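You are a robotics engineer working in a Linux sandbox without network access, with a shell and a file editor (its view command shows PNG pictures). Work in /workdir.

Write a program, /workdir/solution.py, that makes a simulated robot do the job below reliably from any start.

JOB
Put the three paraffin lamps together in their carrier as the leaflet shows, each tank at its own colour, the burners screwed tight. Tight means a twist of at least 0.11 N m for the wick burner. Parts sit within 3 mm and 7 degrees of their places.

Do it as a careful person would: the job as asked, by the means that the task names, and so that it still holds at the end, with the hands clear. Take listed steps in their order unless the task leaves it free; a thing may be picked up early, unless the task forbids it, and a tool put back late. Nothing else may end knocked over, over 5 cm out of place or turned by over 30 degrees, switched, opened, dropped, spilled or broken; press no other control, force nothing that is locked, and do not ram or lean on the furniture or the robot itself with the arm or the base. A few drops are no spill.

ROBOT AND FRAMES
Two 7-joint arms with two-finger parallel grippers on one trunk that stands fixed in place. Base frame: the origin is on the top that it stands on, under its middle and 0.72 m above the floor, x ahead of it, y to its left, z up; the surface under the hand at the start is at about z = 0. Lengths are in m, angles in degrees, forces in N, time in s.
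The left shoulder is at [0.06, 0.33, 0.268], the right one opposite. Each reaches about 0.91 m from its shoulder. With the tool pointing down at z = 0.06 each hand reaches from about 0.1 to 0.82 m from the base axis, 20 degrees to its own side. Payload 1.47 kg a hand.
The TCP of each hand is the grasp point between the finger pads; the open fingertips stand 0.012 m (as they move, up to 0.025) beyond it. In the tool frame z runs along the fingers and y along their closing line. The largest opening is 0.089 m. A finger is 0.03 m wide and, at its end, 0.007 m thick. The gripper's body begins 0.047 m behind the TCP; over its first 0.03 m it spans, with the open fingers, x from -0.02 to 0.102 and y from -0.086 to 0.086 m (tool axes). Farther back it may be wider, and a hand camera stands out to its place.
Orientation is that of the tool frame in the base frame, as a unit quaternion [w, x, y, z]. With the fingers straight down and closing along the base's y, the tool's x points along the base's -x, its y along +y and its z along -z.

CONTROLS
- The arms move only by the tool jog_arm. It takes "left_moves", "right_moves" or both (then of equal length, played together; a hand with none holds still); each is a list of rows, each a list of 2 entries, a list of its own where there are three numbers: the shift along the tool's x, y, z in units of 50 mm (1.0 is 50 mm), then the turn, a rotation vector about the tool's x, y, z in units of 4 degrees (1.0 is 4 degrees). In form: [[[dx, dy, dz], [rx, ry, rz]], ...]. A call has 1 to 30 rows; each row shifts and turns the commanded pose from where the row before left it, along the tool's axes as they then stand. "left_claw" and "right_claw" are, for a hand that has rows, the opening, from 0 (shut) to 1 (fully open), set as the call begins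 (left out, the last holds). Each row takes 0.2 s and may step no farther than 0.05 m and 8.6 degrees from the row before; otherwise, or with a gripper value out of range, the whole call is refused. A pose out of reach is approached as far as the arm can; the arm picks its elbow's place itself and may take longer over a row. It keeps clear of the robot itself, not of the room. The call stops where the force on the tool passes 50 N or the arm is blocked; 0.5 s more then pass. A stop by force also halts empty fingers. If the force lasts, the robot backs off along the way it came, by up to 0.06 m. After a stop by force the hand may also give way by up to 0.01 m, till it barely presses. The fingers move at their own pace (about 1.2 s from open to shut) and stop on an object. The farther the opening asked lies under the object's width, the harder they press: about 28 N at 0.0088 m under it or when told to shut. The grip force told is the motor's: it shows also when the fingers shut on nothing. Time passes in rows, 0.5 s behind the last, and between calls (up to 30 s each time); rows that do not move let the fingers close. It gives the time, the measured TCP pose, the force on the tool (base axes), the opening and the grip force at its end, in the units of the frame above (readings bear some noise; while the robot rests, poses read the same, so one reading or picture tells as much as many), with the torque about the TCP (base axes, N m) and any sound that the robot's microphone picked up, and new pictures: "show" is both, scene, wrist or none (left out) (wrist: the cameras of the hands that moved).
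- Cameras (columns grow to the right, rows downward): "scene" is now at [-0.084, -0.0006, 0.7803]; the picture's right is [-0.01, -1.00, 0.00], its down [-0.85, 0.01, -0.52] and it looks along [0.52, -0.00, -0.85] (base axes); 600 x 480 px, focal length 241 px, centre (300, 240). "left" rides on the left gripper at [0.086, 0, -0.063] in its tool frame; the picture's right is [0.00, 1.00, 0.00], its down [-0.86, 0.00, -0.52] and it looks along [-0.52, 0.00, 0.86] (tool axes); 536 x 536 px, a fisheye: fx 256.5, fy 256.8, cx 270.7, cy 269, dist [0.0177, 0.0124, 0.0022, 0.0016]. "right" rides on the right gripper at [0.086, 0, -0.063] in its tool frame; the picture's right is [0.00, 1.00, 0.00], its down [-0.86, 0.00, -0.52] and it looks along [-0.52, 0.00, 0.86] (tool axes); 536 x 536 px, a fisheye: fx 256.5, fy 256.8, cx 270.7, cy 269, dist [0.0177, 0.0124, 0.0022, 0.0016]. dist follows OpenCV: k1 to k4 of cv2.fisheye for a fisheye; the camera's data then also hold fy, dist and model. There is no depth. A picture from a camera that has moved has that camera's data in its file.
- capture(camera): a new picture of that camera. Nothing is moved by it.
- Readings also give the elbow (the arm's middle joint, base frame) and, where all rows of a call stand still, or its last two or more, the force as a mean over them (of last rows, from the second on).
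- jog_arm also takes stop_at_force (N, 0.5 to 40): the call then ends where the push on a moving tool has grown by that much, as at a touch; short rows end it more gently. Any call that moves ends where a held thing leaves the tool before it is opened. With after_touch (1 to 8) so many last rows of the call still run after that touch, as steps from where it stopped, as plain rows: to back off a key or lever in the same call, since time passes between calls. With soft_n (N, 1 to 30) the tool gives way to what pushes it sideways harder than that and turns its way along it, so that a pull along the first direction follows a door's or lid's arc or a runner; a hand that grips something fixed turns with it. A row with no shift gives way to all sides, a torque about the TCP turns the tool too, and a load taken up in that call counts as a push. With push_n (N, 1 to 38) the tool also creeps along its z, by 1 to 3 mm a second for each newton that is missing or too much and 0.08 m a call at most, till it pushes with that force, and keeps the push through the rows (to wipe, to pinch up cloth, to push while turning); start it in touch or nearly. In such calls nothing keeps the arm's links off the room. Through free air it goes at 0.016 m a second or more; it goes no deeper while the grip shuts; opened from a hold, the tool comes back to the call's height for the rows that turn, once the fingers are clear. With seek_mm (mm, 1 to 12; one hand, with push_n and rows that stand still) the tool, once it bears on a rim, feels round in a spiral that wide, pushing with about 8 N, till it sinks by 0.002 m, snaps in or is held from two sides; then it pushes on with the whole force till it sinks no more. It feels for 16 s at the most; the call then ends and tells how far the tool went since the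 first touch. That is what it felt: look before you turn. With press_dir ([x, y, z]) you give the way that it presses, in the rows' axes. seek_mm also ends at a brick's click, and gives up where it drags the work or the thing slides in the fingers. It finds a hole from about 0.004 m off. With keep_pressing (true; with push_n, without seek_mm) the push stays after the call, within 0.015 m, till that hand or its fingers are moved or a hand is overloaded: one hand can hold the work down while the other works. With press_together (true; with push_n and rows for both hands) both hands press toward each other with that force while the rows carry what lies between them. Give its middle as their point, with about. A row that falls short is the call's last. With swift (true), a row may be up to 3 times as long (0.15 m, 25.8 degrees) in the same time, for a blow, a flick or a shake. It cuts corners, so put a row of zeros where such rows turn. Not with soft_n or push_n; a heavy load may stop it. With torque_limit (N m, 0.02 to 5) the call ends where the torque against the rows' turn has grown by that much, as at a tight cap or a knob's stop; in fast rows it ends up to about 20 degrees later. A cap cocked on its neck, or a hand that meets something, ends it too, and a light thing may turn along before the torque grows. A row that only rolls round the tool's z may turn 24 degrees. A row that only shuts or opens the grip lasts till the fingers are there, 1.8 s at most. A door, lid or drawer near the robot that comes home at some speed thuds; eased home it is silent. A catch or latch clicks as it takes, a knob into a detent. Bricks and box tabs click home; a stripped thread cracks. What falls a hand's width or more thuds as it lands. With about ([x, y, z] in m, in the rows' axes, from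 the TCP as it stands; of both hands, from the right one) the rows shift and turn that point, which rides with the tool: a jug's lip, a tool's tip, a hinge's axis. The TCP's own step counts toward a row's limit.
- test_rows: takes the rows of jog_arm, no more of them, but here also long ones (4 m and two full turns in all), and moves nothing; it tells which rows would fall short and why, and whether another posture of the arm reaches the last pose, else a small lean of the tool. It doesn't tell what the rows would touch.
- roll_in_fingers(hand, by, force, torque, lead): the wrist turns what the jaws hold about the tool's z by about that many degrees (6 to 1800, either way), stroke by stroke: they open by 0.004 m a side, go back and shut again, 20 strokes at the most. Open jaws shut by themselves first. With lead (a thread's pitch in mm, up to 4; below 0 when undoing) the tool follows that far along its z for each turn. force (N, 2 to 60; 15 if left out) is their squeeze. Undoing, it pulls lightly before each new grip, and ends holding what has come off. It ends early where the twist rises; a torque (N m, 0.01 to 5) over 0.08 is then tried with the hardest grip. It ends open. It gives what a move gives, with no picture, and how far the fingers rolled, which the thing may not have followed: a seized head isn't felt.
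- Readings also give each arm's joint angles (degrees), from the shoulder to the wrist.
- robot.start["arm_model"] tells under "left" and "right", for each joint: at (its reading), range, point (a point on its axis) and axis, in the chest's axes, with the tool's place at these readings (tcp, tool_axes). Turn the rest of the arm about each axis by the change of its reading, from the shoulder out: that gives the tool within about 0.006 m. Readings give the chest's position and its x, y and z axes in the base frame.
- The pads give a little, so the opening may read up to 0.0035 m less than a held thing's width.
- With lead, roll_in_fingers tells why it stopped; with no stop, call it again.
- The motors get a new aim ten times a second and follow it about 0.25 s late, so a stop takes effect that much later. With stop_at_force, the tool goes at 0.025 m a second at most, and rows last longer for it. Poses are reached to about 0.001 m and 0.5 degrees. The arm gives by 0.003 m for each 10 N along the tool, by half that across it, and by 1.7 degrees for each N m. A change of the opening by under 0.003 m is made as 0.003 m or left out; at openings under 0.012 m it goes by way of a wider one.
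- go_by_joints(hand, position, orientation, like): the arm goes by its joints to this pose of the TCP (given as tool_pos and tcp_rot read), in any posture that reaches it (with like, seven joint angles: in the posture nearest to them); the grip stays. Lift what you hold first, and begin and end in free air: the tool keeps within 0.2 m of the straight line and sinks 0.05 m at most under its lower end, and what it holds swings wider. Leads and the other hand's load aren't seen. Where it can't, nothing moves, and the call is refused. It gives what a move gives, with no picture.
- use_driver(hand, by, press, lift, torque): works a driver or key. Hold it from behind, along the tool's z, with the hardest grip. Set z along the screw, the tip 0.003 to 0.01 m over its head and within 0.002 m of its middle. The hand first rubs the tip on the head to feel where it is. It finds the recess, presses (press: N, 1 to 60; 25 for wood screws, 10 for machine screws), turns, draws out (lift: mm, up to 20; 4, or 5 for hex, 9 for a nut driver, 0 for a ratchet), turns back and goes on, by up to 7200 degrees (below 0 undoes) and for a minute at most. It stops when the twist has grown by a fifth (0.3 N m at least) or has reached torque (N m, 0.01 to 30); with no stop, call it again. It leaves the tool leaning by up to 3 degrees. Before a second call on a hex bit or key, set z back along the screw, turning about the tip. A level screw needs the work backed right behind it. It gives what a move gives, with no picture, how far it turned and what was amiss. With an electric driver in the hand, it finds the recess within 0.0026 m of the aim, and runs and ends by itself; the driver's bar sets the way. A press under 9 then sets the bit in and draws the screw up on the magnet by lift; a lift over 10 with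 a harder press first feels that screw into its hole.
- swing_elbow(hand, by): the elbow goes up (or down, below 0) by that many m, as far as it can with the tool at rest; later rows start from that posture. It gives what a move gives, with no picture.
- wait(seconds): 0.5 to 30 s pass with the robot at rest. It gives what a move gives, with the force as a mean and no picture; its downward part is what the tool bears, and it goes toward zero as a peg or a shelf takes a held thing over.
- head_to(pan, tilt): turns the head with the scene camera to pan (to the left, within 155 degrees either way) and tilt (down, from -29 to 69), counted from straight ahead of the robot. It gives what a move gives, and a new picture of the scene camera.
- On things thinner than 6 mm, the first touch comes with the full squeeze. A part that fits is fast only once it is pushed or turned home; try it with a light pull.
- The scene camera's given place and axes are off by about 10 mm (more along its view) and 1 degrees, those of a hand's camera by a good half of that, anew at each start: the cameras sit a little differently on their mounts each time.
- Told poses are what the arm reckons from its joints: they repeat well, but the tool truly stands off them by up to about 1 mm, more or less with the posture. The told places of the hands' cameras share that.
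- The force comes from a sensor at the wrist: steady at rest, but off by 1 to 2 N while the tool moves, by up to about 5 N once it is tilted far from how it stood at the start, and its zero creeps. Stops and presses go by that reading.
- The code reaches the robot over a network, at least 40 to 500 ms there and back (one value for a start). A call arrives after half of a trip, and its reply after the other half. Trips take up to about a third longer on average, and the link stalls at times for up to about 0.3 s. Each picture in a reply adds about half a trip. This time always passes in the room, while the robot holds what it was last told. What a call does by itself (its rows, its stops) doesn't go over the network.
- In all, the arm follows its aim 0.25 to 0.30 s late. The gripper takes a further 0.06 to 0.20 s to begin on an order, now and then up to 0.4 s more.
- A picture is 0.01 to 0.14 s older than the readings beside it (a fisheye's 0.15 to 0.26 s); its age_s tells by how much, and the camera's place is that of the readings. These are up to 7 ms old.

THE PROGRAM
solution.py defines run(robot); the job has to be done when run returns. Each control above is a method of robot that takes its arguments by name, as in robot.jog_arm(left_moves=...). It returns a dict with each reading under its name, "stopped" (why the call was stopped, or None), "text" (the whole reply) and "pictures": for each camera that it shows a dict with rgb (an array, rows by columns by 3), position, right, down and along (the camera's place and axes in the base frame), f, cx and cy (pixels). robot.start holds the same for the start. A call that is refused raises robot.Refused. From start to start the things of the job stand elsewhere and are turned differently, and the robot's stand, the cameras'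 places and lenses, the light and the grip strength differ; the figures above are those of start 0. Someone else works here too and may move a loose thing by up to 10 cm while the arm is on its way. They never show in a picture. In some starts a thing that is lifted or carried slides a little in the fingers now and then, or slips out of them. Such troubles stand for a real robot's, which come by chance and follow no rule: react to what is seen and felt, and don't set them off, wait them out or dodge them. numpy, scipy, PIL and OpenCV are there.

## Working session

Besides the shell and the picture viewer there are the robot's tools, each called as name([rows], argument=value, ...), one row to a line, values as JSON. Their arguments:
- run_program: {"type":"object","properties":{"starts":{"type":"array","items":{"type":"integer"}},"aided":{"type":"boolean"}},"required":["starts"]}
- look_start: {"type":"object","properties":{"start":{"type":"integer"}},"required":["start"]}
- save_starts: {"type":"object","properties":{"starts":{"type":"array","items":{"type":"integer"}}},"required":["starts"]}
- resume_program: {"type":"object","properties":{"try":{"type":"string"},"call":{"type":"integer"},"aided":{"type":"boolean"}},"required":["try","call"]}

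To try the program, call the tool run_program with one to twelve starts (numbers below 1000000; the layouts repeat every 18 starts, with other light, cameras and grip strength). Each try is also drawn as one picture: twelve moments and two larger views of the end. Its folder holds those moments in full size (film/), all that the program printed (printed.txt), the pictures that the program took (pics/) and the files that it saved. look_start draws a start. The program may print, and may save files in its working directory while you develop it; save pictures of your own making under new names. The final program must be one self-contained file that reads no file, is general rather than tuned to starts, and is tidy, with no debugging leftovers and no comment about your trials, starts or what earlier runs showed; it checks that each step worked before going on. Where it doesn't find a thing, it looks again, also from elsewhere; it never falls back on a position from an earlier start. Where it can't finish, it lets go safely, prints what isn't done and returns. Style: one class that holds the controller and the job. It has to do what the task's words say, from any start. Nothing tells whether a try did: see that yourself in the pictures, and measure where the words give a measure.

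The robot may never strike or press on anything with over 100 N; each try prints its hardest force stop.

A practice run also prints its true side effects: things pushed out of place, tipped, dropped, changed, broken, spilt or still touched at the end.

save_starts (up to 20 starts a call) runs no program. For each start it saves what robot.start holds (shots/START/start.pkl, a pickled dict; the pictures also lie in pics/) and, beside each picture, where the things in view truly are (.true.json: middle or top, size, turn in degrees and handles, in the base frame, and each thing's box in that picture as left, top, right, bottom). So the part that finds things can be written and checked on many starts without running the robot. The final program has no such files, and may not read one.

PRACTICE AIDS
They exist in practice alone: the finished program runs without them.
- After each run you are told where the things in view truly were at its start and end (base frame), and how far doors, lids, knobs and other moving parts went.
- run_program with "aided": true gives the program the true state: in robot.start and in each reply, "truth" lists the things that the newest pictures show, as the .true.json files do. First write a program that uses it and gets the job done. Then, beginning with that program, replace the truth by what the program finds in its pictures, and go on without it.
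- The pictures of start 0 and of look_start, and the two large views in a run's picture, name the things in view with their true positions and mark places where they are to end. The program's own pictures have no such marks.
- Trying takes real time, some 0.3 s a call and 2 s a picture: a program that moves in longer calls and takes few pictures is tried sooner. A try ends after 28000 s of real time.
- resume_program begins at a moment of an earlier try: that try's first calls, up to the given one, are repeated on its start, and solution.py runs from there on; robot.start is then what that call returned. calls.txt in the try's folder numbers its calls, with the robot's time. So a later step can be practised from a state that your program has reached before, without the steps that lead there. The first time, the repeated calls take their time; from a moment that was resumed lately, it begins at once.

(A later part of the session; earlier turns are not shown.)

run_program(starts=[127,128,130,132,133,134,135,138,139,140,142,143], aided=true)

```text
start 127: the program ran to its end; ended at 1095 s after 421 calls; force stops 0; side effects: none; picture: runs/021_start127/film.png
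truly, at the start (base frame, m): lamp carrier middle [0.31, -0.035, 0.026], turned -90.0 degrees; red lamp tank middle [0.491, 0.471, 0.023], turned -101.0 degrees; flame dome middle [0.599, -0.293, 0.013], turned 150.0 degrees; glass chimney middle [0.426, -0.341, 0.056], turned 165.0 degrees; reflector middle [0.261, -0.437, 0.055], turned -90.0 degrees; green lamp tank middle [0.488, 0.362, 0.029], turned 29.0 degrees; flame dome middle [0.162, -0.457, 0.013], turned 163.0 degrees; glass chimney middle [0.35, -0.353, 0.056], turned -90.0 degrees; reflector middle [0.349, -0.437, 0.055], turned -90.0 degrees; blue lamp tank middle [0.24, 0.33, 0.031], turned -28.0 degrees; flame dome middle [0.173, -0.355, 0.013], turned 162.0 degrees; glass chimney middle [0.27, -0.568, 0.048], turned 150.0 degrees; reflector middle [0.437, -0.437, 0.055], turned -90.0 degrees; wick burner middle [0.262, 0.243, 0.041], turned -90.0 degrees; wick burner middle [0.341, 0.293, 0.024], turned 66.0 degrees; wick burner middle [0.491, 0.232, 0.019], turned -129.0 degrees
truly, at the end (base frame, m): lamp carrier middle [0.31, -0.035, 0.026], turned -90.0 degrees; red lamp tank middle [0.311, 0.061, 0.037], turned -89.0 degrees; flame dome middle [0.306, -0.034, 0.084], turned -168.0 degrees; glass chimney middle [0.305, 0.061, 0.119], turned -134.0 degrees; reflector middle [0.339, 0.062, 0.083], turned -90.0 degrees; green lamp tank middle [0.311, -0.035, 0.037], turned -89.0 degrees; flame dome middle [0.307, -0.13, 0.084], turned -87.0 degrees; glass chimney middle [0.306, -0.034, 0.119], turned -34.0 degrees; reflector middle [0.34, -0.034, 0.083], turned -90.0 degrees; blue lamp tank middle [0.311, -0.131, 0.037], turned -90.0 degrees; flame dome middle [0.306, 0.062, 0.084],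 turned -158.0 degrees; glass chimney middle [0.307, -0.13, 0.119], turned -149.0 degrees; reflector middle [0.339, -0.13, 0.083], turned -90.0 degrees; wick burner middle [0.306, -0.131, 0.063], turned -107.0 degrees; wick burner middle [0.306, -0.035, 0.063], turned -28.0 degrees; wick burner middle [0.306, 0.061, 0.063], turned -78.0 degrees
The three lamps are put together.
real 4288 sim 1095.0 calls 421 RETAKE 156 red burner; MISSED 210 dome; SEARCH 254 {'dome': 1}; -> 258 {}; tipped 344; RETAKE 346 green reflector

start 128: the program ran to its end; ended at 1114 s after 396 calls; force stops 0; side effects: none; picture: runs/021_start128/film.png
truly, at the start (base frame, m): lamp carrier middle [0.31, 0.065, 0.026], turned -90.0 degrees; red lamp tank middle [0.413, 0.548, 0.023], turned -132.0 degrees; flame dome middle [0.244, -0.414, 0.013], turned -11.0 degrees; glass chimney middle [0.442, -0.263, 0.056], turned -33.0 degrees; reflector middle [0.261, -0.337, 0.055], turned -90.0 degrees; green lamp tank middle [0.599, 0.485, 0.023], turned -67.0 degrees; flame dome middle [0.326, -0.127, 0.013], turned -41.0 degrees; glass chimney middle [0.35, -0.253, 0.056], turned -90.0 degrees; reflector middle [0.349, -0.337, 0.055], turned -90.0 degrees; blue lamp tank middle [0.288, 0.487, 0.031], turned 176.0 degrees; flame dome middle [0.4, 0.014, 0.013], turned 66.0 degrees; glass chimney middle [0.178, -0.327, 0.048], turned 64.0 degrees; reflector middle [0.437, -0.337, 0.055], turned -90.0 degrees; wick burner middle [0.262, 0.343, 0.041], turned -90.0 degrees; wick burner middle [0.389, 0.4, 0.024], turned 141.0 degrees; wick burner middle [0.505, 0.386, 0.016], turned 75.0 degrees
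truly, at the end (base frame, m): lamp carrier middle [0.31, 0.065, 0.026], turned -90.0 degrees; red lamp tank middle [0.311, 0.161, 0.037], turned -90.0 degrees; flame dome middle [0.307, -0.03, 0.084], turned 126.0 degrees; glass chimney middle [0.305, 0.066, 0.119], turned 7.0 degrees; reflector middle [0.337, 0.161, 0.083], turned -91.0 degrees; green lamp tank middle [0.311, 0.065, 0.037], turned -89.0 degrees; flame dome middle [0.305, 0.066, 0.084], turned -22.0 degrees; glass chimney middle [0.306, 0.162, 0.119], turned -10.0 degrees; reflector middle [0.337, 0.065, 0.083], turned -90.0 degrees; blue lamp tank middle [0.312, -0.03, 0.037], turned -90.0 degrees; flame dome middle [0.306, 0.162, 0.084], turned 72.0 degrees; glass chimney middle [0.307, -0.03, 0.119], turned 104.0 degrees; reflector middle [0.339, -0.03, 0.083], turned -90.0 degrees; wick burner middle [0.307, -0.03, 0.063], turned -108.0 degrees; wick burner middle [0.305, 0.065, 0.063], turned -12.0 degrees; wick burner middle [0.306, 0.161, 0.063], turned -51.0 degrees
The three lamps are put together.
real 4209 sim 1113.8 calls 396 RETAKE 124 blue burner; RETAKE 146 green burner; RETAKE 172 red burner; STOPPED 296 jog_arm stopped in row 3 (right hand): the held thing left the tool; the comma; LOST 297 reflector; SEARCH 298 {'reflector': 1}; -> 302 {}; rim 341 chimney 19

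start 130: the program ran to its end; ended at 1227 s after 516 calls; force stops 0; side effects: none; picture: runs/021_start130/film.png
truly, at the start (base frame, m): lamp carrier middle [0.26, 0.015, 0.026], turned -90.0 degrees; red lamp tank middle [0.325, 0.411, 0.031], turned -92.0 degrees; flame dome middle [0.195, -0.538, 0.013], turned -89.0 degrees; glass chimney middle [0.212, -0.303, 0.056], turned -90.0 degrees; reflector middle [0.211, -0.387, 0.055], turned -90.0 degrees; green lamp tank middle [0.45, 0.398, 0.031], turned 17.0 degrees; flame dome middle [0.569, -0.299, 0.013], turned 16.0 degrees; glass chimney middle [0.3, -0.303, 0.056], turned -90.0 degrees; reflector middle [0.299, -0.387, 0.055], turned -90.0 degrees; blue lamp tank middle [0.246, 0.418, 0.031], turned -168.0 degrees; flame dome middle [0.359, -0.075, 0.013], turned -20.0 degrees; glass chimney middle [0.499, -0.481, 0.048], turned 0.0 degrees; reflector middle [0.387, -0.387, 0.055], turned -90.0 degrees; wick burner middle [0.233, 0.314, 0.041], turned -92.0 degrees; wick burner middle [0.321, 0.311, 0.041], turned -92.0 degrees; wick burner middle [0.348, 0.224, 0.016], turned 109.0 degrees
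truly, at the end (base frame, m): lamp carrier middle [0.26, 0.015, 0.026], turned -90.0 degrees; red lamp tank middle [0.26, 0.11, 0.037], turned -90.0 degrees; flame dome middle [0.256, -0.081, 0.084], turned 10.0 degrees; glass chimney middle [0.255, 0.016, 0.119], turned -29.0 degrees; reflector middle [0.289, -0.081, 0.083], turned -90.0 degrees; green lamp tank middle [0.261, 0.015, 0.037], turned -89.0 degrees; flame dome middle [0.255, 0.015, 0.084], turned 75.0 degrees; glass chimney middle [0.255, 0.11, 0.119], turned -7.0 degrees; reflector middle [0.288, 0.016, 0.083], turned -90.0 degrees; blue lamp tank middle [0.261, -0.081, 0.037], turned -90.0 degrees; flame dome middle [0.255, 0.11, 0.084], turned -36.0 degrees; glass chimney middle [0.256, -0.082, 0.119], turned 80.0 degrees; reflector middle [0.286, 0.111, 0.083], turned -90.0 degrees; wick burner middle [0.256, -0.081, 0.063], turned -108.0 degrees; wick burner middle [0.255, 0.015, 0.063], turned -147.0 degrees; wick burner middle [0.255, 0.11, 0.063], turned -25.0 degrees
truly, parts that move: left curtain slides from 0 (shut) to 566 (open) mm: 480.9 at the start, 480.9 to 480.9 on the way, 480.9 at the end
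The three lamps are put together.
real 4784 sim 1227.1 calls 516 MISSED 93 red tank; SEARCH 98 {'red tank': 1}; -> 103 {}; RETAKE 136 blue burner; RETAKE 174 red burner; tipped 307; RETAKE 309 green reflector; tipped 323; RETAKE 323 green reflector; tipped 337; RETAKE 337 green reflector; rim 363 chimney 18; rim 367 chimney 6; rim 371 chimney 19; rim 375 chimney 19; rim 379 chimney 23; rim 383 chimney 32; rim 389 chimney 24; rim 393 chimney 23; rim 397 chimney 27; tipped 446; RETAKE 464 red reflector; tipped 476; RETAKE 478 red reflector

start 132: the program ran to its end; ended at 12 s after 5 calls; force stops 0; side effects: none; picture: runs/021_start132/film.png
truly, at the start (base frame, m): lamp carrier middle [0.26, -0.085, 0.026], turned -90.0 degrees; red lamp tank middle [0.315, 0.325, 0.031], turned -92.0 degrees; flame dome middle [0.201, -0.644, 0.013], turned -40.0 degrees; glass chimney middle [0.119, -0.618, 0.048], turned -169.0 degrees; reflector middle [0.211, -0.487, 0.055], turned -90.0 degrees; green lamp tank middle [0.457, 0.313, 0.028], turned -26.0 degrees; flame dome middle [0.466, -0.598, 0.013], turned -36.0 degrees; glass chimney middle [0.3, -0.403, 0.056], turned -90.0 degrees; reflector middle [0.299, -0.487, 0.055], turned -90.0 degrees; blue lamp tank middle [0.227, 0.328, 0.031], turned -92.0 degrees; flame dome middle [0.349, -0.209, 0.013], turned 168.0 degrees; glass chimney middle [0.567, -0.443, 0.048], turned 47.0 degrees; reflector middle [0.387, -0.487, 0.055], turned -90.0 degrees; wick burner middle [0.223, 0.228, 0.041], turned -92.0 degrees; wick burner middle [0.372, 0.113, 0.016], turned 11.0 degrees; wick burner middle [0.399, 0.222, 0.041], turned -92.0 degrees
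truly, at the end (base frame, m): lamp carrier middle [0.26, -0.085, 0.026], turned -90.0 degrees; red lamp tank middle [0.315, 0.325, 0.031], turned -92.0 degrees; flame dome middle [0.201, -0.644, 0.013], turned -40.0 degrees; glass chimney middle [0.119, -0.618, 0.048], turned -169.0 degrees; reflector middle [0.211, -0.487, 0.055], turned -90.0 degrees; green lamp tank middle [0.457, 0.313, 0.028], turned -26.0 degrees; flame dome middle [0.466, -0.598, 0.013], turned -36.0 degrees; glass chimney middle [0.3, -0.403, 0.056], turned -90.0 degrees; reflector middle [0.299, -0.487, 0.055], turned -90.0 degrees; blue lamp tank middle [0.227, 0.328, 0.031], turned -92.0 degrees; flame dome middle [0.349, -0.209, 0.013], turned 168.0 degrees; glass chimney middle [0.567, -0.443, 0.048], turned 47.0 degrees; reflector middle [0.387, -0.487, 0.055], turned -90.0 degrees; wick burner middle [0.223, 0.228, 0.041], turned -92.0 degrees; wick burner middle [0.372, 0.113, 0.016], turned 11.0 degrees; wick burner middle [0.399, 0.222, 0.041], turned -92.0 degrees
Giving up: the carrier can't be found
Not done: tank of the red lamp, tank of the green lamp, tank of the blue lamp, burner of the red lamp, burner of the green lamp, burner of the blue lamp, dome of the red lamp, dome of the green lamp, dome of the blue lamp, reflector of the red lamp, reflector of the green lamp, reflector of the blue lamp, chimney of the red lamp, chimney of the green lamp, chimney of the blue lamp
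real 34 sim 11.7 calls 5 NOROUTE 5 right

start 133: the program ran to its end; ended at 1051 s after 407 calls; force stops 0; side effects: none; picture: runs/021_start133/film.png
truly, at the start (base frame, m): lamp carrier middle [0.31, -0.085, 0.026], turned -90.0 degrees; red lamp tank middle [0.387, 0.425, 0.023], turned -20.0 degrees; flame dome middle [0.357, -0.582, 0.013], turned 3.0 degrees; glass chimney middle [0.147, -0.593, 0.048], turned 3.0 degrees; reflector middle [0.261, -0.487, 0.055], turned -90.0 degrees; green lamp tank middle [0.492, 0.35, 0.029], turned 144.0 degrees; flame dome middle [0.437, -0.4, 0.021], turned -130.0 degrees; glass chimney middle [0.35, -0.403, 0.056], turned -90.0 degrees; reflector middle [0.349, -0.487, 0.055], turned -90.0 degrees; blue lamp tank middle [0.284, 0.336, 0.031], turned -170.0 degrees; flame dome middle [0.395, -0.285, 0.013], turned 83.0 degrees; glass chimney middle [0.628, -0.536, 0.048], turned 27.0 degrees; reflector middle [0.437, -0.487, 0.055], turned -90.0 degrees; wick burner middle [0.262, 0.193, 0.041], turned -90.0 degrees; wick burner middle [0.35, 0.193, 0.041], turned -90.0 degrees; wick burner middle [0.507, 0.138, 0.016], turned -32.0 degrees
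truly, at the end (base frame, m): lamp carrier middle [0.31, -0.085, 0.026], turned -90.0 degrees; red lamp tank middle [0.311, 0.011, 0.037], turned -89.0 degrees; flame dome middle [0.306, -0.179, 0.084], turned 82.0 degrees; glass chimney middle [0.306, -0.18, 0.119], turned 107.0 degrees; reflector middle [0.339, 0.012, 0.083], turned -89.0 degrees; green lamp tank middle [0.31, -0.085, 0.037], turned -90.0 degrees; flame dome middle [0.304, -0.084, 0.084], turned -65.0 degrees; glass chimney middle [0.305, 0.012, 0.119], turned -29.0 degrees; reflector middle [0.337, -0.084, 0.083], turned -90.0 degrees; blue lamp tank middle [0.311, -0.18, 0.037], turned -90.0 degrees; flame dome middle [0.305, 0.011, 0.084], turned 123.0 degrees; glass chimney middle [0.304, -0.084, 0.119], turned 86.0 degrees; reflector middle [0.338, -0.18, 0.083], turned -90.0 degrees; wick burner middle [0.306, -0.18, 0.063], turned -128.0 degrees; wick burner middle [0.305, -0.085, 0.063], turned -125.0 degrees; wick burner middle [0.306, 0.011, 0.063], turned -5.0 degrees
The three lamps are put together.
real 4147 sim 1051.3 calls 407 REFUSED 146 go_by_joints; tipped 282; RETAKE 286 red reflector; rim 333 chimney 6; rim 337 chimney 19; rim 341 chimney 19; rim 345 chimney 20; STOPPED 363 jog_arm stopped in row 5 (right hand): the held thing left the tool; the comma; LOST 364 chimney; SEARCH 365 {'chimney': 1}; -> 373 {}; rim 390 chimney 19

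start 134: the program ran to its end; ended at 1081 s after 388 calls; force stops 0; side effects: none; picture: runs/021_start134/film.png
truly, at the start (base frame, m): lamp carrier middle [0.26, -0.035, 0.026], turned -90.0 degrees; red lamp tank middle [0.301, 0.343, 0.031], turned -90.0 degrees; flame dome middle [0.2, -0.548, 0.013], turned -79.0 degrees; glass chimney middle [0.532, -0.401, 0.048], turned 100.0 degrees; reflector middle [0.211, -0.437, 0.055], turned -90.0 degrees; green lamp tank middle [0.452, 0.343, 0.027], turned -108.0 degrees; flame dome middle [0.338, -0.284, 0.021], turned 57.0 degrees; glass chimney middle [0.3, -0.353, 0.056], turned -90.0 degrees; reflector middle [0.299, -0.437, 0.055], turned -90.0 degrees; blue lamp tank middle [0.209, 0.39, 0.031], turned 92.0 degrees; flame dome middle [0.134, -0.459, 0.013], turned 67.0 degrees; glass chimney middle [0.53, -0.327, 0.048], turned 112.0 degrees; reflector middle [0.387, -0.437, 0.055], turned -90.0 degrees; wick burner middle [0.184, 0.293, 0.024], turned 33.0 degrees; wick burner middle [0.329, 0.133, 0.016], turned -170.0 degrees; wick burner middle [0.388, 0.243, 0.041], turned -90.0 degrees
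truly, at the end (base frame, m): lamp carrier middle [0.26, -0.035, 0.026], turned -90.0 degrees; red lamp tank middle [0.261, 0.061, 0.037], turned -89.0 degrees; flame dome middle [0.256, -0.035, 0.084], turned 25.0 degrees; glass chimney middle [0.256, -0.13, 0.119], turned 143.0 degrees; reflector middle [0.288, 0.062, 0.083], turned 90.0 degrees; green lamp tank middle [0.261, -0.035, 0.037], turned -89.0 degrees; flame dome middle [0.256, 0.062, 0.084], turned 115.0 degrees; glass chimney middle [0.256, 0.062, 0.119], turned -11.0 degrees; reflector middle [0.288, -0.034, 0.083], turned -90.0 degrees; blue lamp tank middle [0.261, -0.131, 0.037], turned -89.0 degrees; flame dome middle [0.256, -0.13, 0.084], turned -156.0 degrees; glass chimney middle [0.255, -0.035, 0.119], turned 172.0 degrees; reflector middle [0.288, -0.13, 0.083], turned -90.0 degrees; wick burner middle [0.256, 0.061, 0.063], turned -172.0 degrees; wick burner middle [0.256, -0.035, 0.063], turned 15.0 degrees; wick burner middle [0.256, -0.131, 0.063], turned -147.0 degrees
The three lamps are put together.
real 4061 sim 1081.0 calls 388 STOPPED 64 go_by_joints stopped (left hand): the held thing left the tool; the commanded pose ; NOROUTE 64 left; LOST 64 blue tank; SEARCH 66 {'blue tank': 1}; -> 73 {}; rim 86 tank 8; RETAKE 159 green burner; RETAKE 186 red burner; rim 281 reflector 22

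start 135: the program ran to its end; ended at 1168 s after 370 calls; force stops 0; side effects: none; picture: runs/021_start135/film.png
truly, at the start (base frame, m): lamp carrier middle [0.31, -0.035, 0.026], turned -90.0 degrees; red lamp tank middle [0.352, 0.383, 0.031], turned -81.0 degrees; flame dome middle [0.564, -0.388, 0.013], turned 49.0 degrees; glass chimney middle [0.378, -0.234, 0.048], turned -48.0 degrees; reflector middle [0.261, -0.437, 0.055], turned -90.0 degrees; green lamp tank middle [0.502, 0.416, 0.026], turned -75.0 degrees; flame dome middle [0.195, -0.408, 0.013], turned 103.0 degrees; glass chimney middle [0.35, -0.353, 0.056], turned -90.0 degrees; reflector middle [0.349, -0.437, 0.055], turned -90.0 degrees; blue lamp tank middle [0.239, 0.372, 0.031], turned -54.0 degrees; flame dome middle [0.399, 0.015, 0.013], turned -117.0 degrees; glass chimney middle [0.26, -0.524, 0.048], turned -169.0 degrees; reflector middle [0.437, -0.437, 0.055], turned -90.0 degrees; wick burner middle [0.278, 0.27, 0.041], turned -81.0 degrees; wick burner middle [0.425, 0.179, 0.016], turned -104.0 degrees; wick burner middle [0.498, 0.277, 0.019], turned -116.0 degrees
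truly, at the end (base frame, m): lamp carrier middle [0.31, -0.035, 0.026], turned -90.0 degrees; red lamp tank middle [0.312, 0.062, 0.037], turned -89.0 degrees; flame dome middle [0.307, 0.062, 0.084], turned 126.0 degrees; glass chimney middle [0.307, 0.062, 0.119], turned -9.0 degrees; reflector middle [0.339, 0.062, 0.083], turned -91.0 degrees; green lamp tank middle [0.311, -0.035, 0.037], turned -89.0 degrees; flame dome middle [0.306, -0.035, 0.084], turned -176.0 degrees; glass chimney middle [0.306, -0.035, 0.119], turned -30.0 degrees; reflector middle [0.338, -0.035, 0.083], turned -90.0 degrees; blue lamp tank middle [0.311, -0.131, 0.037], turned -89.0 degrees; flame dome middle [0.306, -0.131, 0.084], turned -137.0 degrees; glass chimney middle [0.307, -0.131, 0.119], turned -88.0 degrees; reflector middle [0.337, -0.13, 0.083], turned -90.0 degrees; wick burner middle [0.306, -0.131, 0.063], turned -118.0 degrees; wick burner middle [0.306, -0.035, 0.063], turned -79.0 degrees; wick burner middle [0.306, 0.061, 0.063], turned -29.0 degrees
The three lamps are put together.
real 4187 sim 1167.3 calls 370 swung 113 burner 6; RETAKE 118 blue burner; swung 136 burner 8; swung 139 burner 7; RETAKE 144 green burner; RETAKE 169 red burner; rim 260 reflector 14; rim 264 reflector 15

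start 138: the program ran to its end; ended at 1301 s after 507 calls; force stops 0; side effects: none; picture: runs/021_start138/film.png
truly, at the start (base frame, m): lamp carrier middle [0.26, 0.115, 0.026], turned -90.0 degrees; red lamp tank middle [0.301, 0.496, 0.031], turned -90.0 degrees; flame dome middle [0.265, -0.145, 0.021], turned -171.0 degrees; glass chimney middle [0.555, -0.279, 0.048], turned -37.0 degrees; reflector middle [0.211, -0.287, 0.055], turned -90.0 degrees; green lamp tank middle [0.448, 0.504, 0.028], turned -22.0 degrees; flame dome middle [0.356, -0.226, 0.021], turned -127.0 degrees; glass chimney middle [0.3, -0.203, 0.056], turned -90.0 degrees; reflector middle [0.299, -0.287, 0.055], turned -90.0 degrees; blue lamp tank middle [0.199, 0.513, 0.031], turned 31.0 degrees; flame dome middle [0.179, -0.404, 0.013], turned -99.0 degrees; glass chimney middle [0.065, -0.222, 0.048], turned 175.0 degrees; reflector middle [0.387, -0.287, 0.055], turned -90.0 degrees; wick burner middle [0.2, 0.443, 0.024], turned -114.0 degrees; wick burner middle [0.294, 0.441, 0.024], turned -108.0 degrees; wick burner middle [0.454, 0.414, 0.016], turned 75.0 degrees
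truly, at the end (base frame, m): lamp carrier middle [0.26, 0.115, 0.026], turned -90.0 degrees; red lamp tank middle [0.262, 0.211, 0.037], turned -89.0 degrees; flame dome middle [0.257, 0.211, 0.084], turned -130.0 degrees; glass chimney middle [0.254, 0.116, 0.119], turned 19.0 degrees; reflector middle [0.288, 0.212, 0.083], turned 91.0 degrees; green lamp tank middle [0.261, 0.116, 0.037], turned -90.0 degrees; flame dome middle [0.255, 0.116, 0.084], turned -87.0 degrees; glass chimney middle [0.257, 0.211, 0.119], turned -10.0 degrees; reflector middle [0.287, 0.116, 0.083], turned 90.0 degrees; blue lamp tank middle [0.26, 0.019, 0.037], turned -89.0 degrees; flame dome middle [0.255, 0.018, 0.084], turned -45.0 degrees; glass chimney middle [0.255, 0.018, 0.119], turned 22.0 degrees; reflector middle [0.287, 0.02, 0.083], turned -90.0 degrees; wick burner middle [0.255, 0.116, 0.063], turned 172.0 degrees; wick burner middle [0.255, 0.019, 0.063], turned 150.0 degrees; wick burner middle [0.256, 0.211, 0.063], turned 11.0 degrees
The three lamps are put together.
real 5037 sim 1301.0 calls 507 SEARCH 60 {'burner': 1}; -> 64 {}; SEARCH 68 {'burner': 1}; -> 73 {}; STOPPED 97 jog_arm stopped in row 2 (left hand): the held thing left the tool; the comman; LOST 98 blue tank; SEARCH 99 {'blue tank': 1}; -> 103 {}; STOPPED 110 jog_arm stopped in row 3 (left hand): the held thing left the tool; the comman; LOST 111 blue tank; SEARCH 112 {'blue tank': 1}; -> 116 {}; rim 145 tank 9; RETAKE 215 red burner; tipped 355; tipped 357; RETAKE 357 green reflector; RETAKE 365 blue reflector; tipped 379; RETAKE 379 blue reflector; tipped 393; RETAKE 393 blue reflector; STOPPED 442 go_by_joints stopped (left hand): the held thing left the tool; the commanded pose ; NOROUTE 442 left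; LOST 443 chimney; SEARCH 444 {'chimney': 1}; -> 448 {}; rim 487 chimney 19; rim 491 chimney 18

start 139: the program ran to its end; ended at 1092 s after 406 calls; force stops 0; side effects: none; picture: runs/021_start139/film.png
truly, at the start (base frame, m): lamp carrier middle [0.26, 0.115, 0.026], turned -90.0 degrees; red lamp tank middle [0.299, 0.513, 0.031], turned -92.0 degrees; flame dome middle [0.44, -0.145, 0.017], turned 89.0 degrees; glass chimney middle [0.334, -0.38, 0.048], turned 125.0 degrees; reflector middle [0.211, -0.287, 0.055], turned -90.0 degrees; green lamp tank middle [0.413, 0.486, 0.031], turned 100.0 degrees; flame dome middle [0.266, -0.102, 0.017], turned -160.0 degrees; glass chimney middle [0.3, -0.203, 0.056], turned -90.0 degrees; reflector middle [0.299, -0.287, 0.055], turned -90.0 degrees; blue lamp tank middle [0.158, 0.555, 0.029], turned 157.0 degrees; flame dome middle [0.35, -0.073, 0.013], turned 175.0 degrees; glass chimney middle [0.537, -0.214, 0.02], turned -87.0 degrees; reflector middle [0.387, -0.287, 0.055], turned -90.0 degrees; wick burner middle [0.207, 0.415, 0.041], turned -92.0 degrees; wick burner middle [0.276, 0.361, 0.019], turned 169.0 degrees; wick burner middle [0.432, 0.369, 0.019], turned -83.0 degrees
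truly, at the end (base frame, m): lamp carrier middle [0.26, 0.115, 0.026], turned -90.0 degrees; red lamp tank middle [0.261, 0.211, 0.037], turned -89.0 degrees; flame dome middle [0.256, 0.018, 0.084], turned -153.0 degrees; glass chimney middle [0.256, 0.116, 0.119], turned -134.0 degrees; reflector middle [0.288, 0.019, 0.083], turned 91.0 degrees; green lamp tank middle [0.261, 0.116, 0.037], turned -89.0 degrees; flame dome middle [0.255, 0.211, 0.084], turned -148.0 degrees; glass chimney middle [0.255, 0.211, 0.119], turned -9.0 degrees; reflector middle [0.287, 0.116, 0.083], turned 91.0 degrees; blue lamp tank middle [0.261, 0.018, 0.037], turned -90.0 degrees; flame dome middle [0.256, 0.116, 0.084], turned -166.0 degrees; glass chimney middle [0.256, 0.018, 0.119], turned -169.0 degrees; reflector middle [0.288, 0.211, 0.083], turned -89.0 degrees; wick burner middle [0.255, 0.018, 0.063], turned -131.0 degrees; wick burner middle [0.256, 0.115, 0.063], turned 56.0 degrees; wick burner middle [0.256, 0.211, 0.063], turned 18.0 degrees
The three lamps are put together.
real 4175 sim 1092.0 calls 406 RETAKE 125 blue burner; RETAKE 147 green burner; RETAKE 174 red burner; tipped 312; RETAKE 312 blue reflector

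start 140: the program ran to its end; ended at 1714 s after 662 calls; force stops 0; side effects: none; picture: runs/021_start140/film.png
truly, at the start (base frame, m): lamp carrier middle [0.31, -0.035, 0.026], turned -90.0 degrees; red lamp tank middle [0.358, 0.468, 0.023], turned 131.0 degrees; flame dome middle [0.571, -0.363, 0.013], turned -124.0 degrees; glass chimney middle [0.599, -0.529, 0.048], turned 37.0 degrees; reflector middle [0.261, -0.437, 0.055], turned -90.0 degrees; green lamp tank middle [0.49, 0.416, 0.027], turned 71.0 degrees; flame dome middle [0.184, -0.386, 0.013], turned -76.0 degrees; glass chimney middle [0.35, -0.353, 0.056], turned -90.0 degrees; reflector middle [0.349, -0.437, 0.055], turned -90.0 degrees; blue lamp tank middle [0.237, 0.337, 0.031], turned -84.0 degrees; flame dome middle [0.371, -0.556, 0.013], turned 122.0 degrees; glass chimney middle [0.525, -0.449, 0.048], turned 126.0 degrees; reflector middle [0.437, -0.437, 0.055], turned -90.0 degrees; wick burner middle [0.262, 0.243, 0.041], turned -90.0 degrees; wick burner middle [0.378, 0.293, 0.024], turned 161.0 degrees; wick burner middle [0.492, 0.201, 0.016], turned -49.0 degrees
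truly, at the end (base frame, m): lamp carrier middle [0.31, -0.035, 0.026], turned -90.0 degrees; red lamp tank middle [0.311, 0.061, 0.037], turned -89.0 degrees; flame dome middle [0.306, 0.062, 0.084], turned -65.0 degrees; glass chimney middle [0.176, 0.0, 0.048], turned 144.0 degrees; reflector middle [0.338, 0.062, 0.083], turned -90.0 degrees; green lamp tank middle [0.311, -0.035, 0.037], turned -89.0 degrees; flame dome middle [0.305, -0.132, 0.084], turned 8.0 degrees; glass chimney middle [0.305, 0.061, 0.119], turned -32.0 degrees; reflector middle [0.341, -0.034, 0.082], turned -89.0 degrees; blue lamp tank middle [0.31, -0.132, 0.037], turned -90.0 degrees; flame dome middle [0.305, -0.034, 0.084], turned -158.0 degrees; glass chimney middle [0.306, -0.034, 0.119], turned -174.0 degrees; reflector middle [0.334, -0.132, 0.082], turned -90.0 degrees; wick burner middle [0.305, -0.132, 0.063], turned -110.0 degrees; wick burner middle [0.306, -0.035, 0.063], turned 38.0 degrees; wick burner middle [0.306, 0.061, 0.063], turned -98.0 degrees
Giving up: time
Not done: reflector of the green lamp, reflector of the blue lamp, chimney of the green lamp, chimney of the blue lamp
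real 6604 sim 1713.3 calls 662 RETAKE 166 red burner; tipped 298; RETAKE 300 green reflector; tipped 314; RETAKE 314 green reflector; tipped 328; RETAKE 328 green reflector; STOPPED 388 jog_arm stopped in row 5 (right hand): the held thing left the tool; the comma; LOST 389 chimney; SEARCH 390 {'chimney': 1}; -> 395 {}; MISSED 401 chimney; rim 413 chimney 7; rim 447 chimney 18; rim 451 chimney 18; rim 455 chimney 18; rim 459 chimney 16; rim 463 chimney 18; rim 467 chimney 23; rim 473 chimney 16; rim 477 chimney 17; rim 481 chimney 17; rim 485 chimney 19; rim 489 chimney 17; rim 493 chimney 19; rim 499 chimney 19; rim 503 chimney 27; rim 507 chimney 19; rim 511 chimney 20; rim 515 chimney 20; rim 519 chimney 26; rim 541 chimney 25; rim 545 chimney 25; rim 549 chimney 26; rim 553 chimney 26; rim 557 chimney 26; rim 561 chimney 26; rim 567 chimney 25; tipped 581; RETAKE 595 green reflector; rim 621 chimney 17; rim 625 ch

start 142: the program ran to its end; ended at 1400 s after 551 calls; force stops 0; side effects: none; picture: runs/021_start142/film.png
truly, at the start (base frame, m): lamp carrier middle [0.31, 0.015, 0.026], turned -90.0 degrees; red lamp tank middle [0.311, 0.404, 0.031], turned -26.0 degrees; flame dome middle [0.512, -0.374, 0.013], turned -125.0 degrees; glass chimney middle [0.353, -0.233, 0.056], turned -34.0 degrees; reflector middle [0.257, -0.394, 0.055], turned -88.0 degrees; green lamp tank middle [0.457, 0.468, 0.028], turned 130.0 degrees; flame dome middle [0.406, -0.097, 0.013], turned 106.0 degrees; glass chimney middle [0.343, -0.306, 0.056], turned -88.0 degrees; reflector middle [0.345, -0.39, 0.055], turned -88.0 degrees; blue lamp tank middle [0.3, 0.519, 0.023], turned -7.0 degrees; flame dome middle [0.318, -0.42, 0.021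], turned 102.0 degrees; glass chimney middle [0.586, -0.367, 0.048], turned -19.0 degrees; reflector middle [0.433, -0.387, 0.055], turned -88.0 degrees; wick burner middle [0.244, 0.342, 0.024], turned -65.0 degrees; wick burner middle [0.35, 0.293, 0.041], turned -90.0 degrees; wick burner middle [0.523, 0.346, 0.016], turned -67.0 degrees
truly, at the end (base frame, m): lamp carrier middle [0.31, 0.015, 0.026], turned -90.0 degrees; red lamp tank middle [0.311, 0.111, 0.037], turned -89.0 degrees; flame dome middle [0.306, 0.016, 0.084], turned -58.0 degrees; glass chimney middle [0.305, 0.111, 0.119], turned 27.0 degrees; reflector middle [0.337, -0.08, 0.083], turned -90.0 degrees; green lamp tank middle [0.311, 0.015, 0.037], turned -89.0 degrees; flame dome middle [0.306, 0.111, 0.084], turned 126.0 degrees; glass chimney middle [0.305, 0.015, 0.119], turned 83.0 degrees; reflector middle [0.337, 0.015, 0.083], turned -89.0 degrees; blue lamp tank middle [0.311, -0.081, 0.037], turned -89.0 degrees; flame dome middle [0.305, -0.081, 0.084], turned 172.0 degrees; glass chimney middle [0.305, -0.082, 0.119], turned 20.0 degrees; reflector middle [0.337, 0.112, 0.083], turned -89.0 degrees; wick burner middle [0.306, 0.015, 0.063], turned 171.0 degrees; wick burner middle [0.305, -0.081, 0.063], turned -154.0 degrees; wick burner middle [0.306, 0.111, 0.063], turned 20.0 degrees
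The three lamps are put together.
real 5532 sim 1399.9 calls 551 RETAKE 155 red burner; tipped 293; RETAKE 293 blue reflector; tipped 307; RETAKE 307 blue reflector; tipped 321; RETAKE 321 blue reflector; rim 349 chimney 18; rim 370 chimney 6; rim 392 chimney 18; rim 396 chimney 18; rim 400 chimney 19; rim 404 chimney 19; rim 408 chimney 9; rim 412 chimney 25; rim 418 chimney 24; rim 422 chimney 9; rim 426 chimney 13; rim 430 chimney 26; tipped 442; STOPPED 450 go_by_joints stopped (right hand): the held thing left the tool; the commanded pose; NOROUTE 450 right; LOST 451 chimney; SEARCH 452 {'chimney': 1}; -> 457 {}; RETAKE 459 green reflector; NOROUTE 475 right; NOROUTE 477 right; NOROUTE 479 right; NOROUTE 481 right; PUSH 481 chimney; SEARCH 489 {'chimney': 1}; -> 494 {}; NOROUTE 496 right; rim 531 chimney 19; rim 535 chimney 19

start 143: the program ran to its end; ended at 1179 s after 453 calls; force stops 0; side effects: none; picture: runs/021_start143/film.png
truly, at the start (base frame, m): lamp carrier middle [0.31, -0.035, 0.026], turned -90.0 degrees; red lamp tank middle [0.398, 0.412, 0.028], turned -2.0 degrees; flame dome middle [0.289, -0.35, 0.021], turned -45.0 degrees; glass chimney middle [0.399, -0.15, 0.048], turned -82.0 degrees; reflector middle [0.261, -0.437, 0.055], turned -90.0 degrees; green lamp tank middle [0.511, 0.333, 0.027], turned -132.0 degrees; flame dome middle [0.175, -0.45, 0.013], turned -87.0 degrees; glass chimney middle [0.35, -0.353, 0.056], turned -90.0 degrees; reflector middle [0.349, -0.437, 0.055], turned -90.0 degrees; blue lamp tank middle [0.247, 0.419, 0.028], turned 165.0 degrees; flame dome middle [0.404, -0.295, 0.021], turned -42.0 degrees; glass chimney middle [0.586, -0.311, 0.021], turned -67.0 degrees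; reflector middle [0.437, -0.437, 0.055], turned -90.0 degrees; wick burner middle [0.24, 0.299, 0.024], turned 54.0 degrees; wick burner middle [0.35, 0.243, 0.041], turned -90.0 degrees; wick burner middle [0.438, 0.243, 0.041], turned -90.0 degrees
truly, at the end (base frame, m): lamp carrier middle [0.31, -0.035, 0.026], turned -90.0 degrees; red lamp tank middle [0.312, 0.062, 0.037], turned -89.0 degrees; flame dome middle [0.305, -0.034, 0.084], turned 14.0 degrees; glass chimney middle [0.306, 0.062, 0.119], turned -62.0 degrees; reflector middle [0.339, 0.062, 0.083], turned -90.0 degrees; green lamp tank middle [0.311, -0.035, 0.037], turned -90.0 degrees; flame dome middle [0.305, -0.131, 0.084], turned 13.0 degrees; glass chimney middle [0.306, -0.034, 0.119], turned -30.0 degrees; reflector middle [0.338, -0.034, 0.083], turned -90.0 degrees; blue lamp tank middle [0.311, -0.131, 0.037], turned -89.0 degrees; flame dome middle [0.306, 0.062, 0.084], turned -6.0 degrees; glass chimney middle [0.305, -0.131, 0.119], turned -1.0 degrees; reflector middle [0.336, -0.131, 0.083], turned -90.0 degrees; wick burner middle [0.306, 0.062, 0.063], turned -137.0 degrees; wick burner middle [0.305, -0.131, 0.063], turned -125.0 degrees; wick burner middle [0.306, -0.035, 0.063], turned -126.0 degrees
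The three lamps are put together.
real 4434 sim 1179.3 calls 453 SEARCH 76 {'green tank': 1}; -> 80 {}; STOPPED 150 jog_arm stopped in row 2 (left hand): the held thing left the tool; the comman; LOST 151 burner; SEARCH 152 {'burner': 1}; -> 157 {}; RETAKE 171 red burner; tipped 304; tipped 306; RETAKE 308 red reflector; RETAKE 316 green reflector; tipped 330; RETAKE 330 green reflector; tipped 344; RETAKE 344 green reflector; rim 425 chimney 18; rim 429 chimney 6; rim 433 chimney 19; rim 437 chimney 19
```

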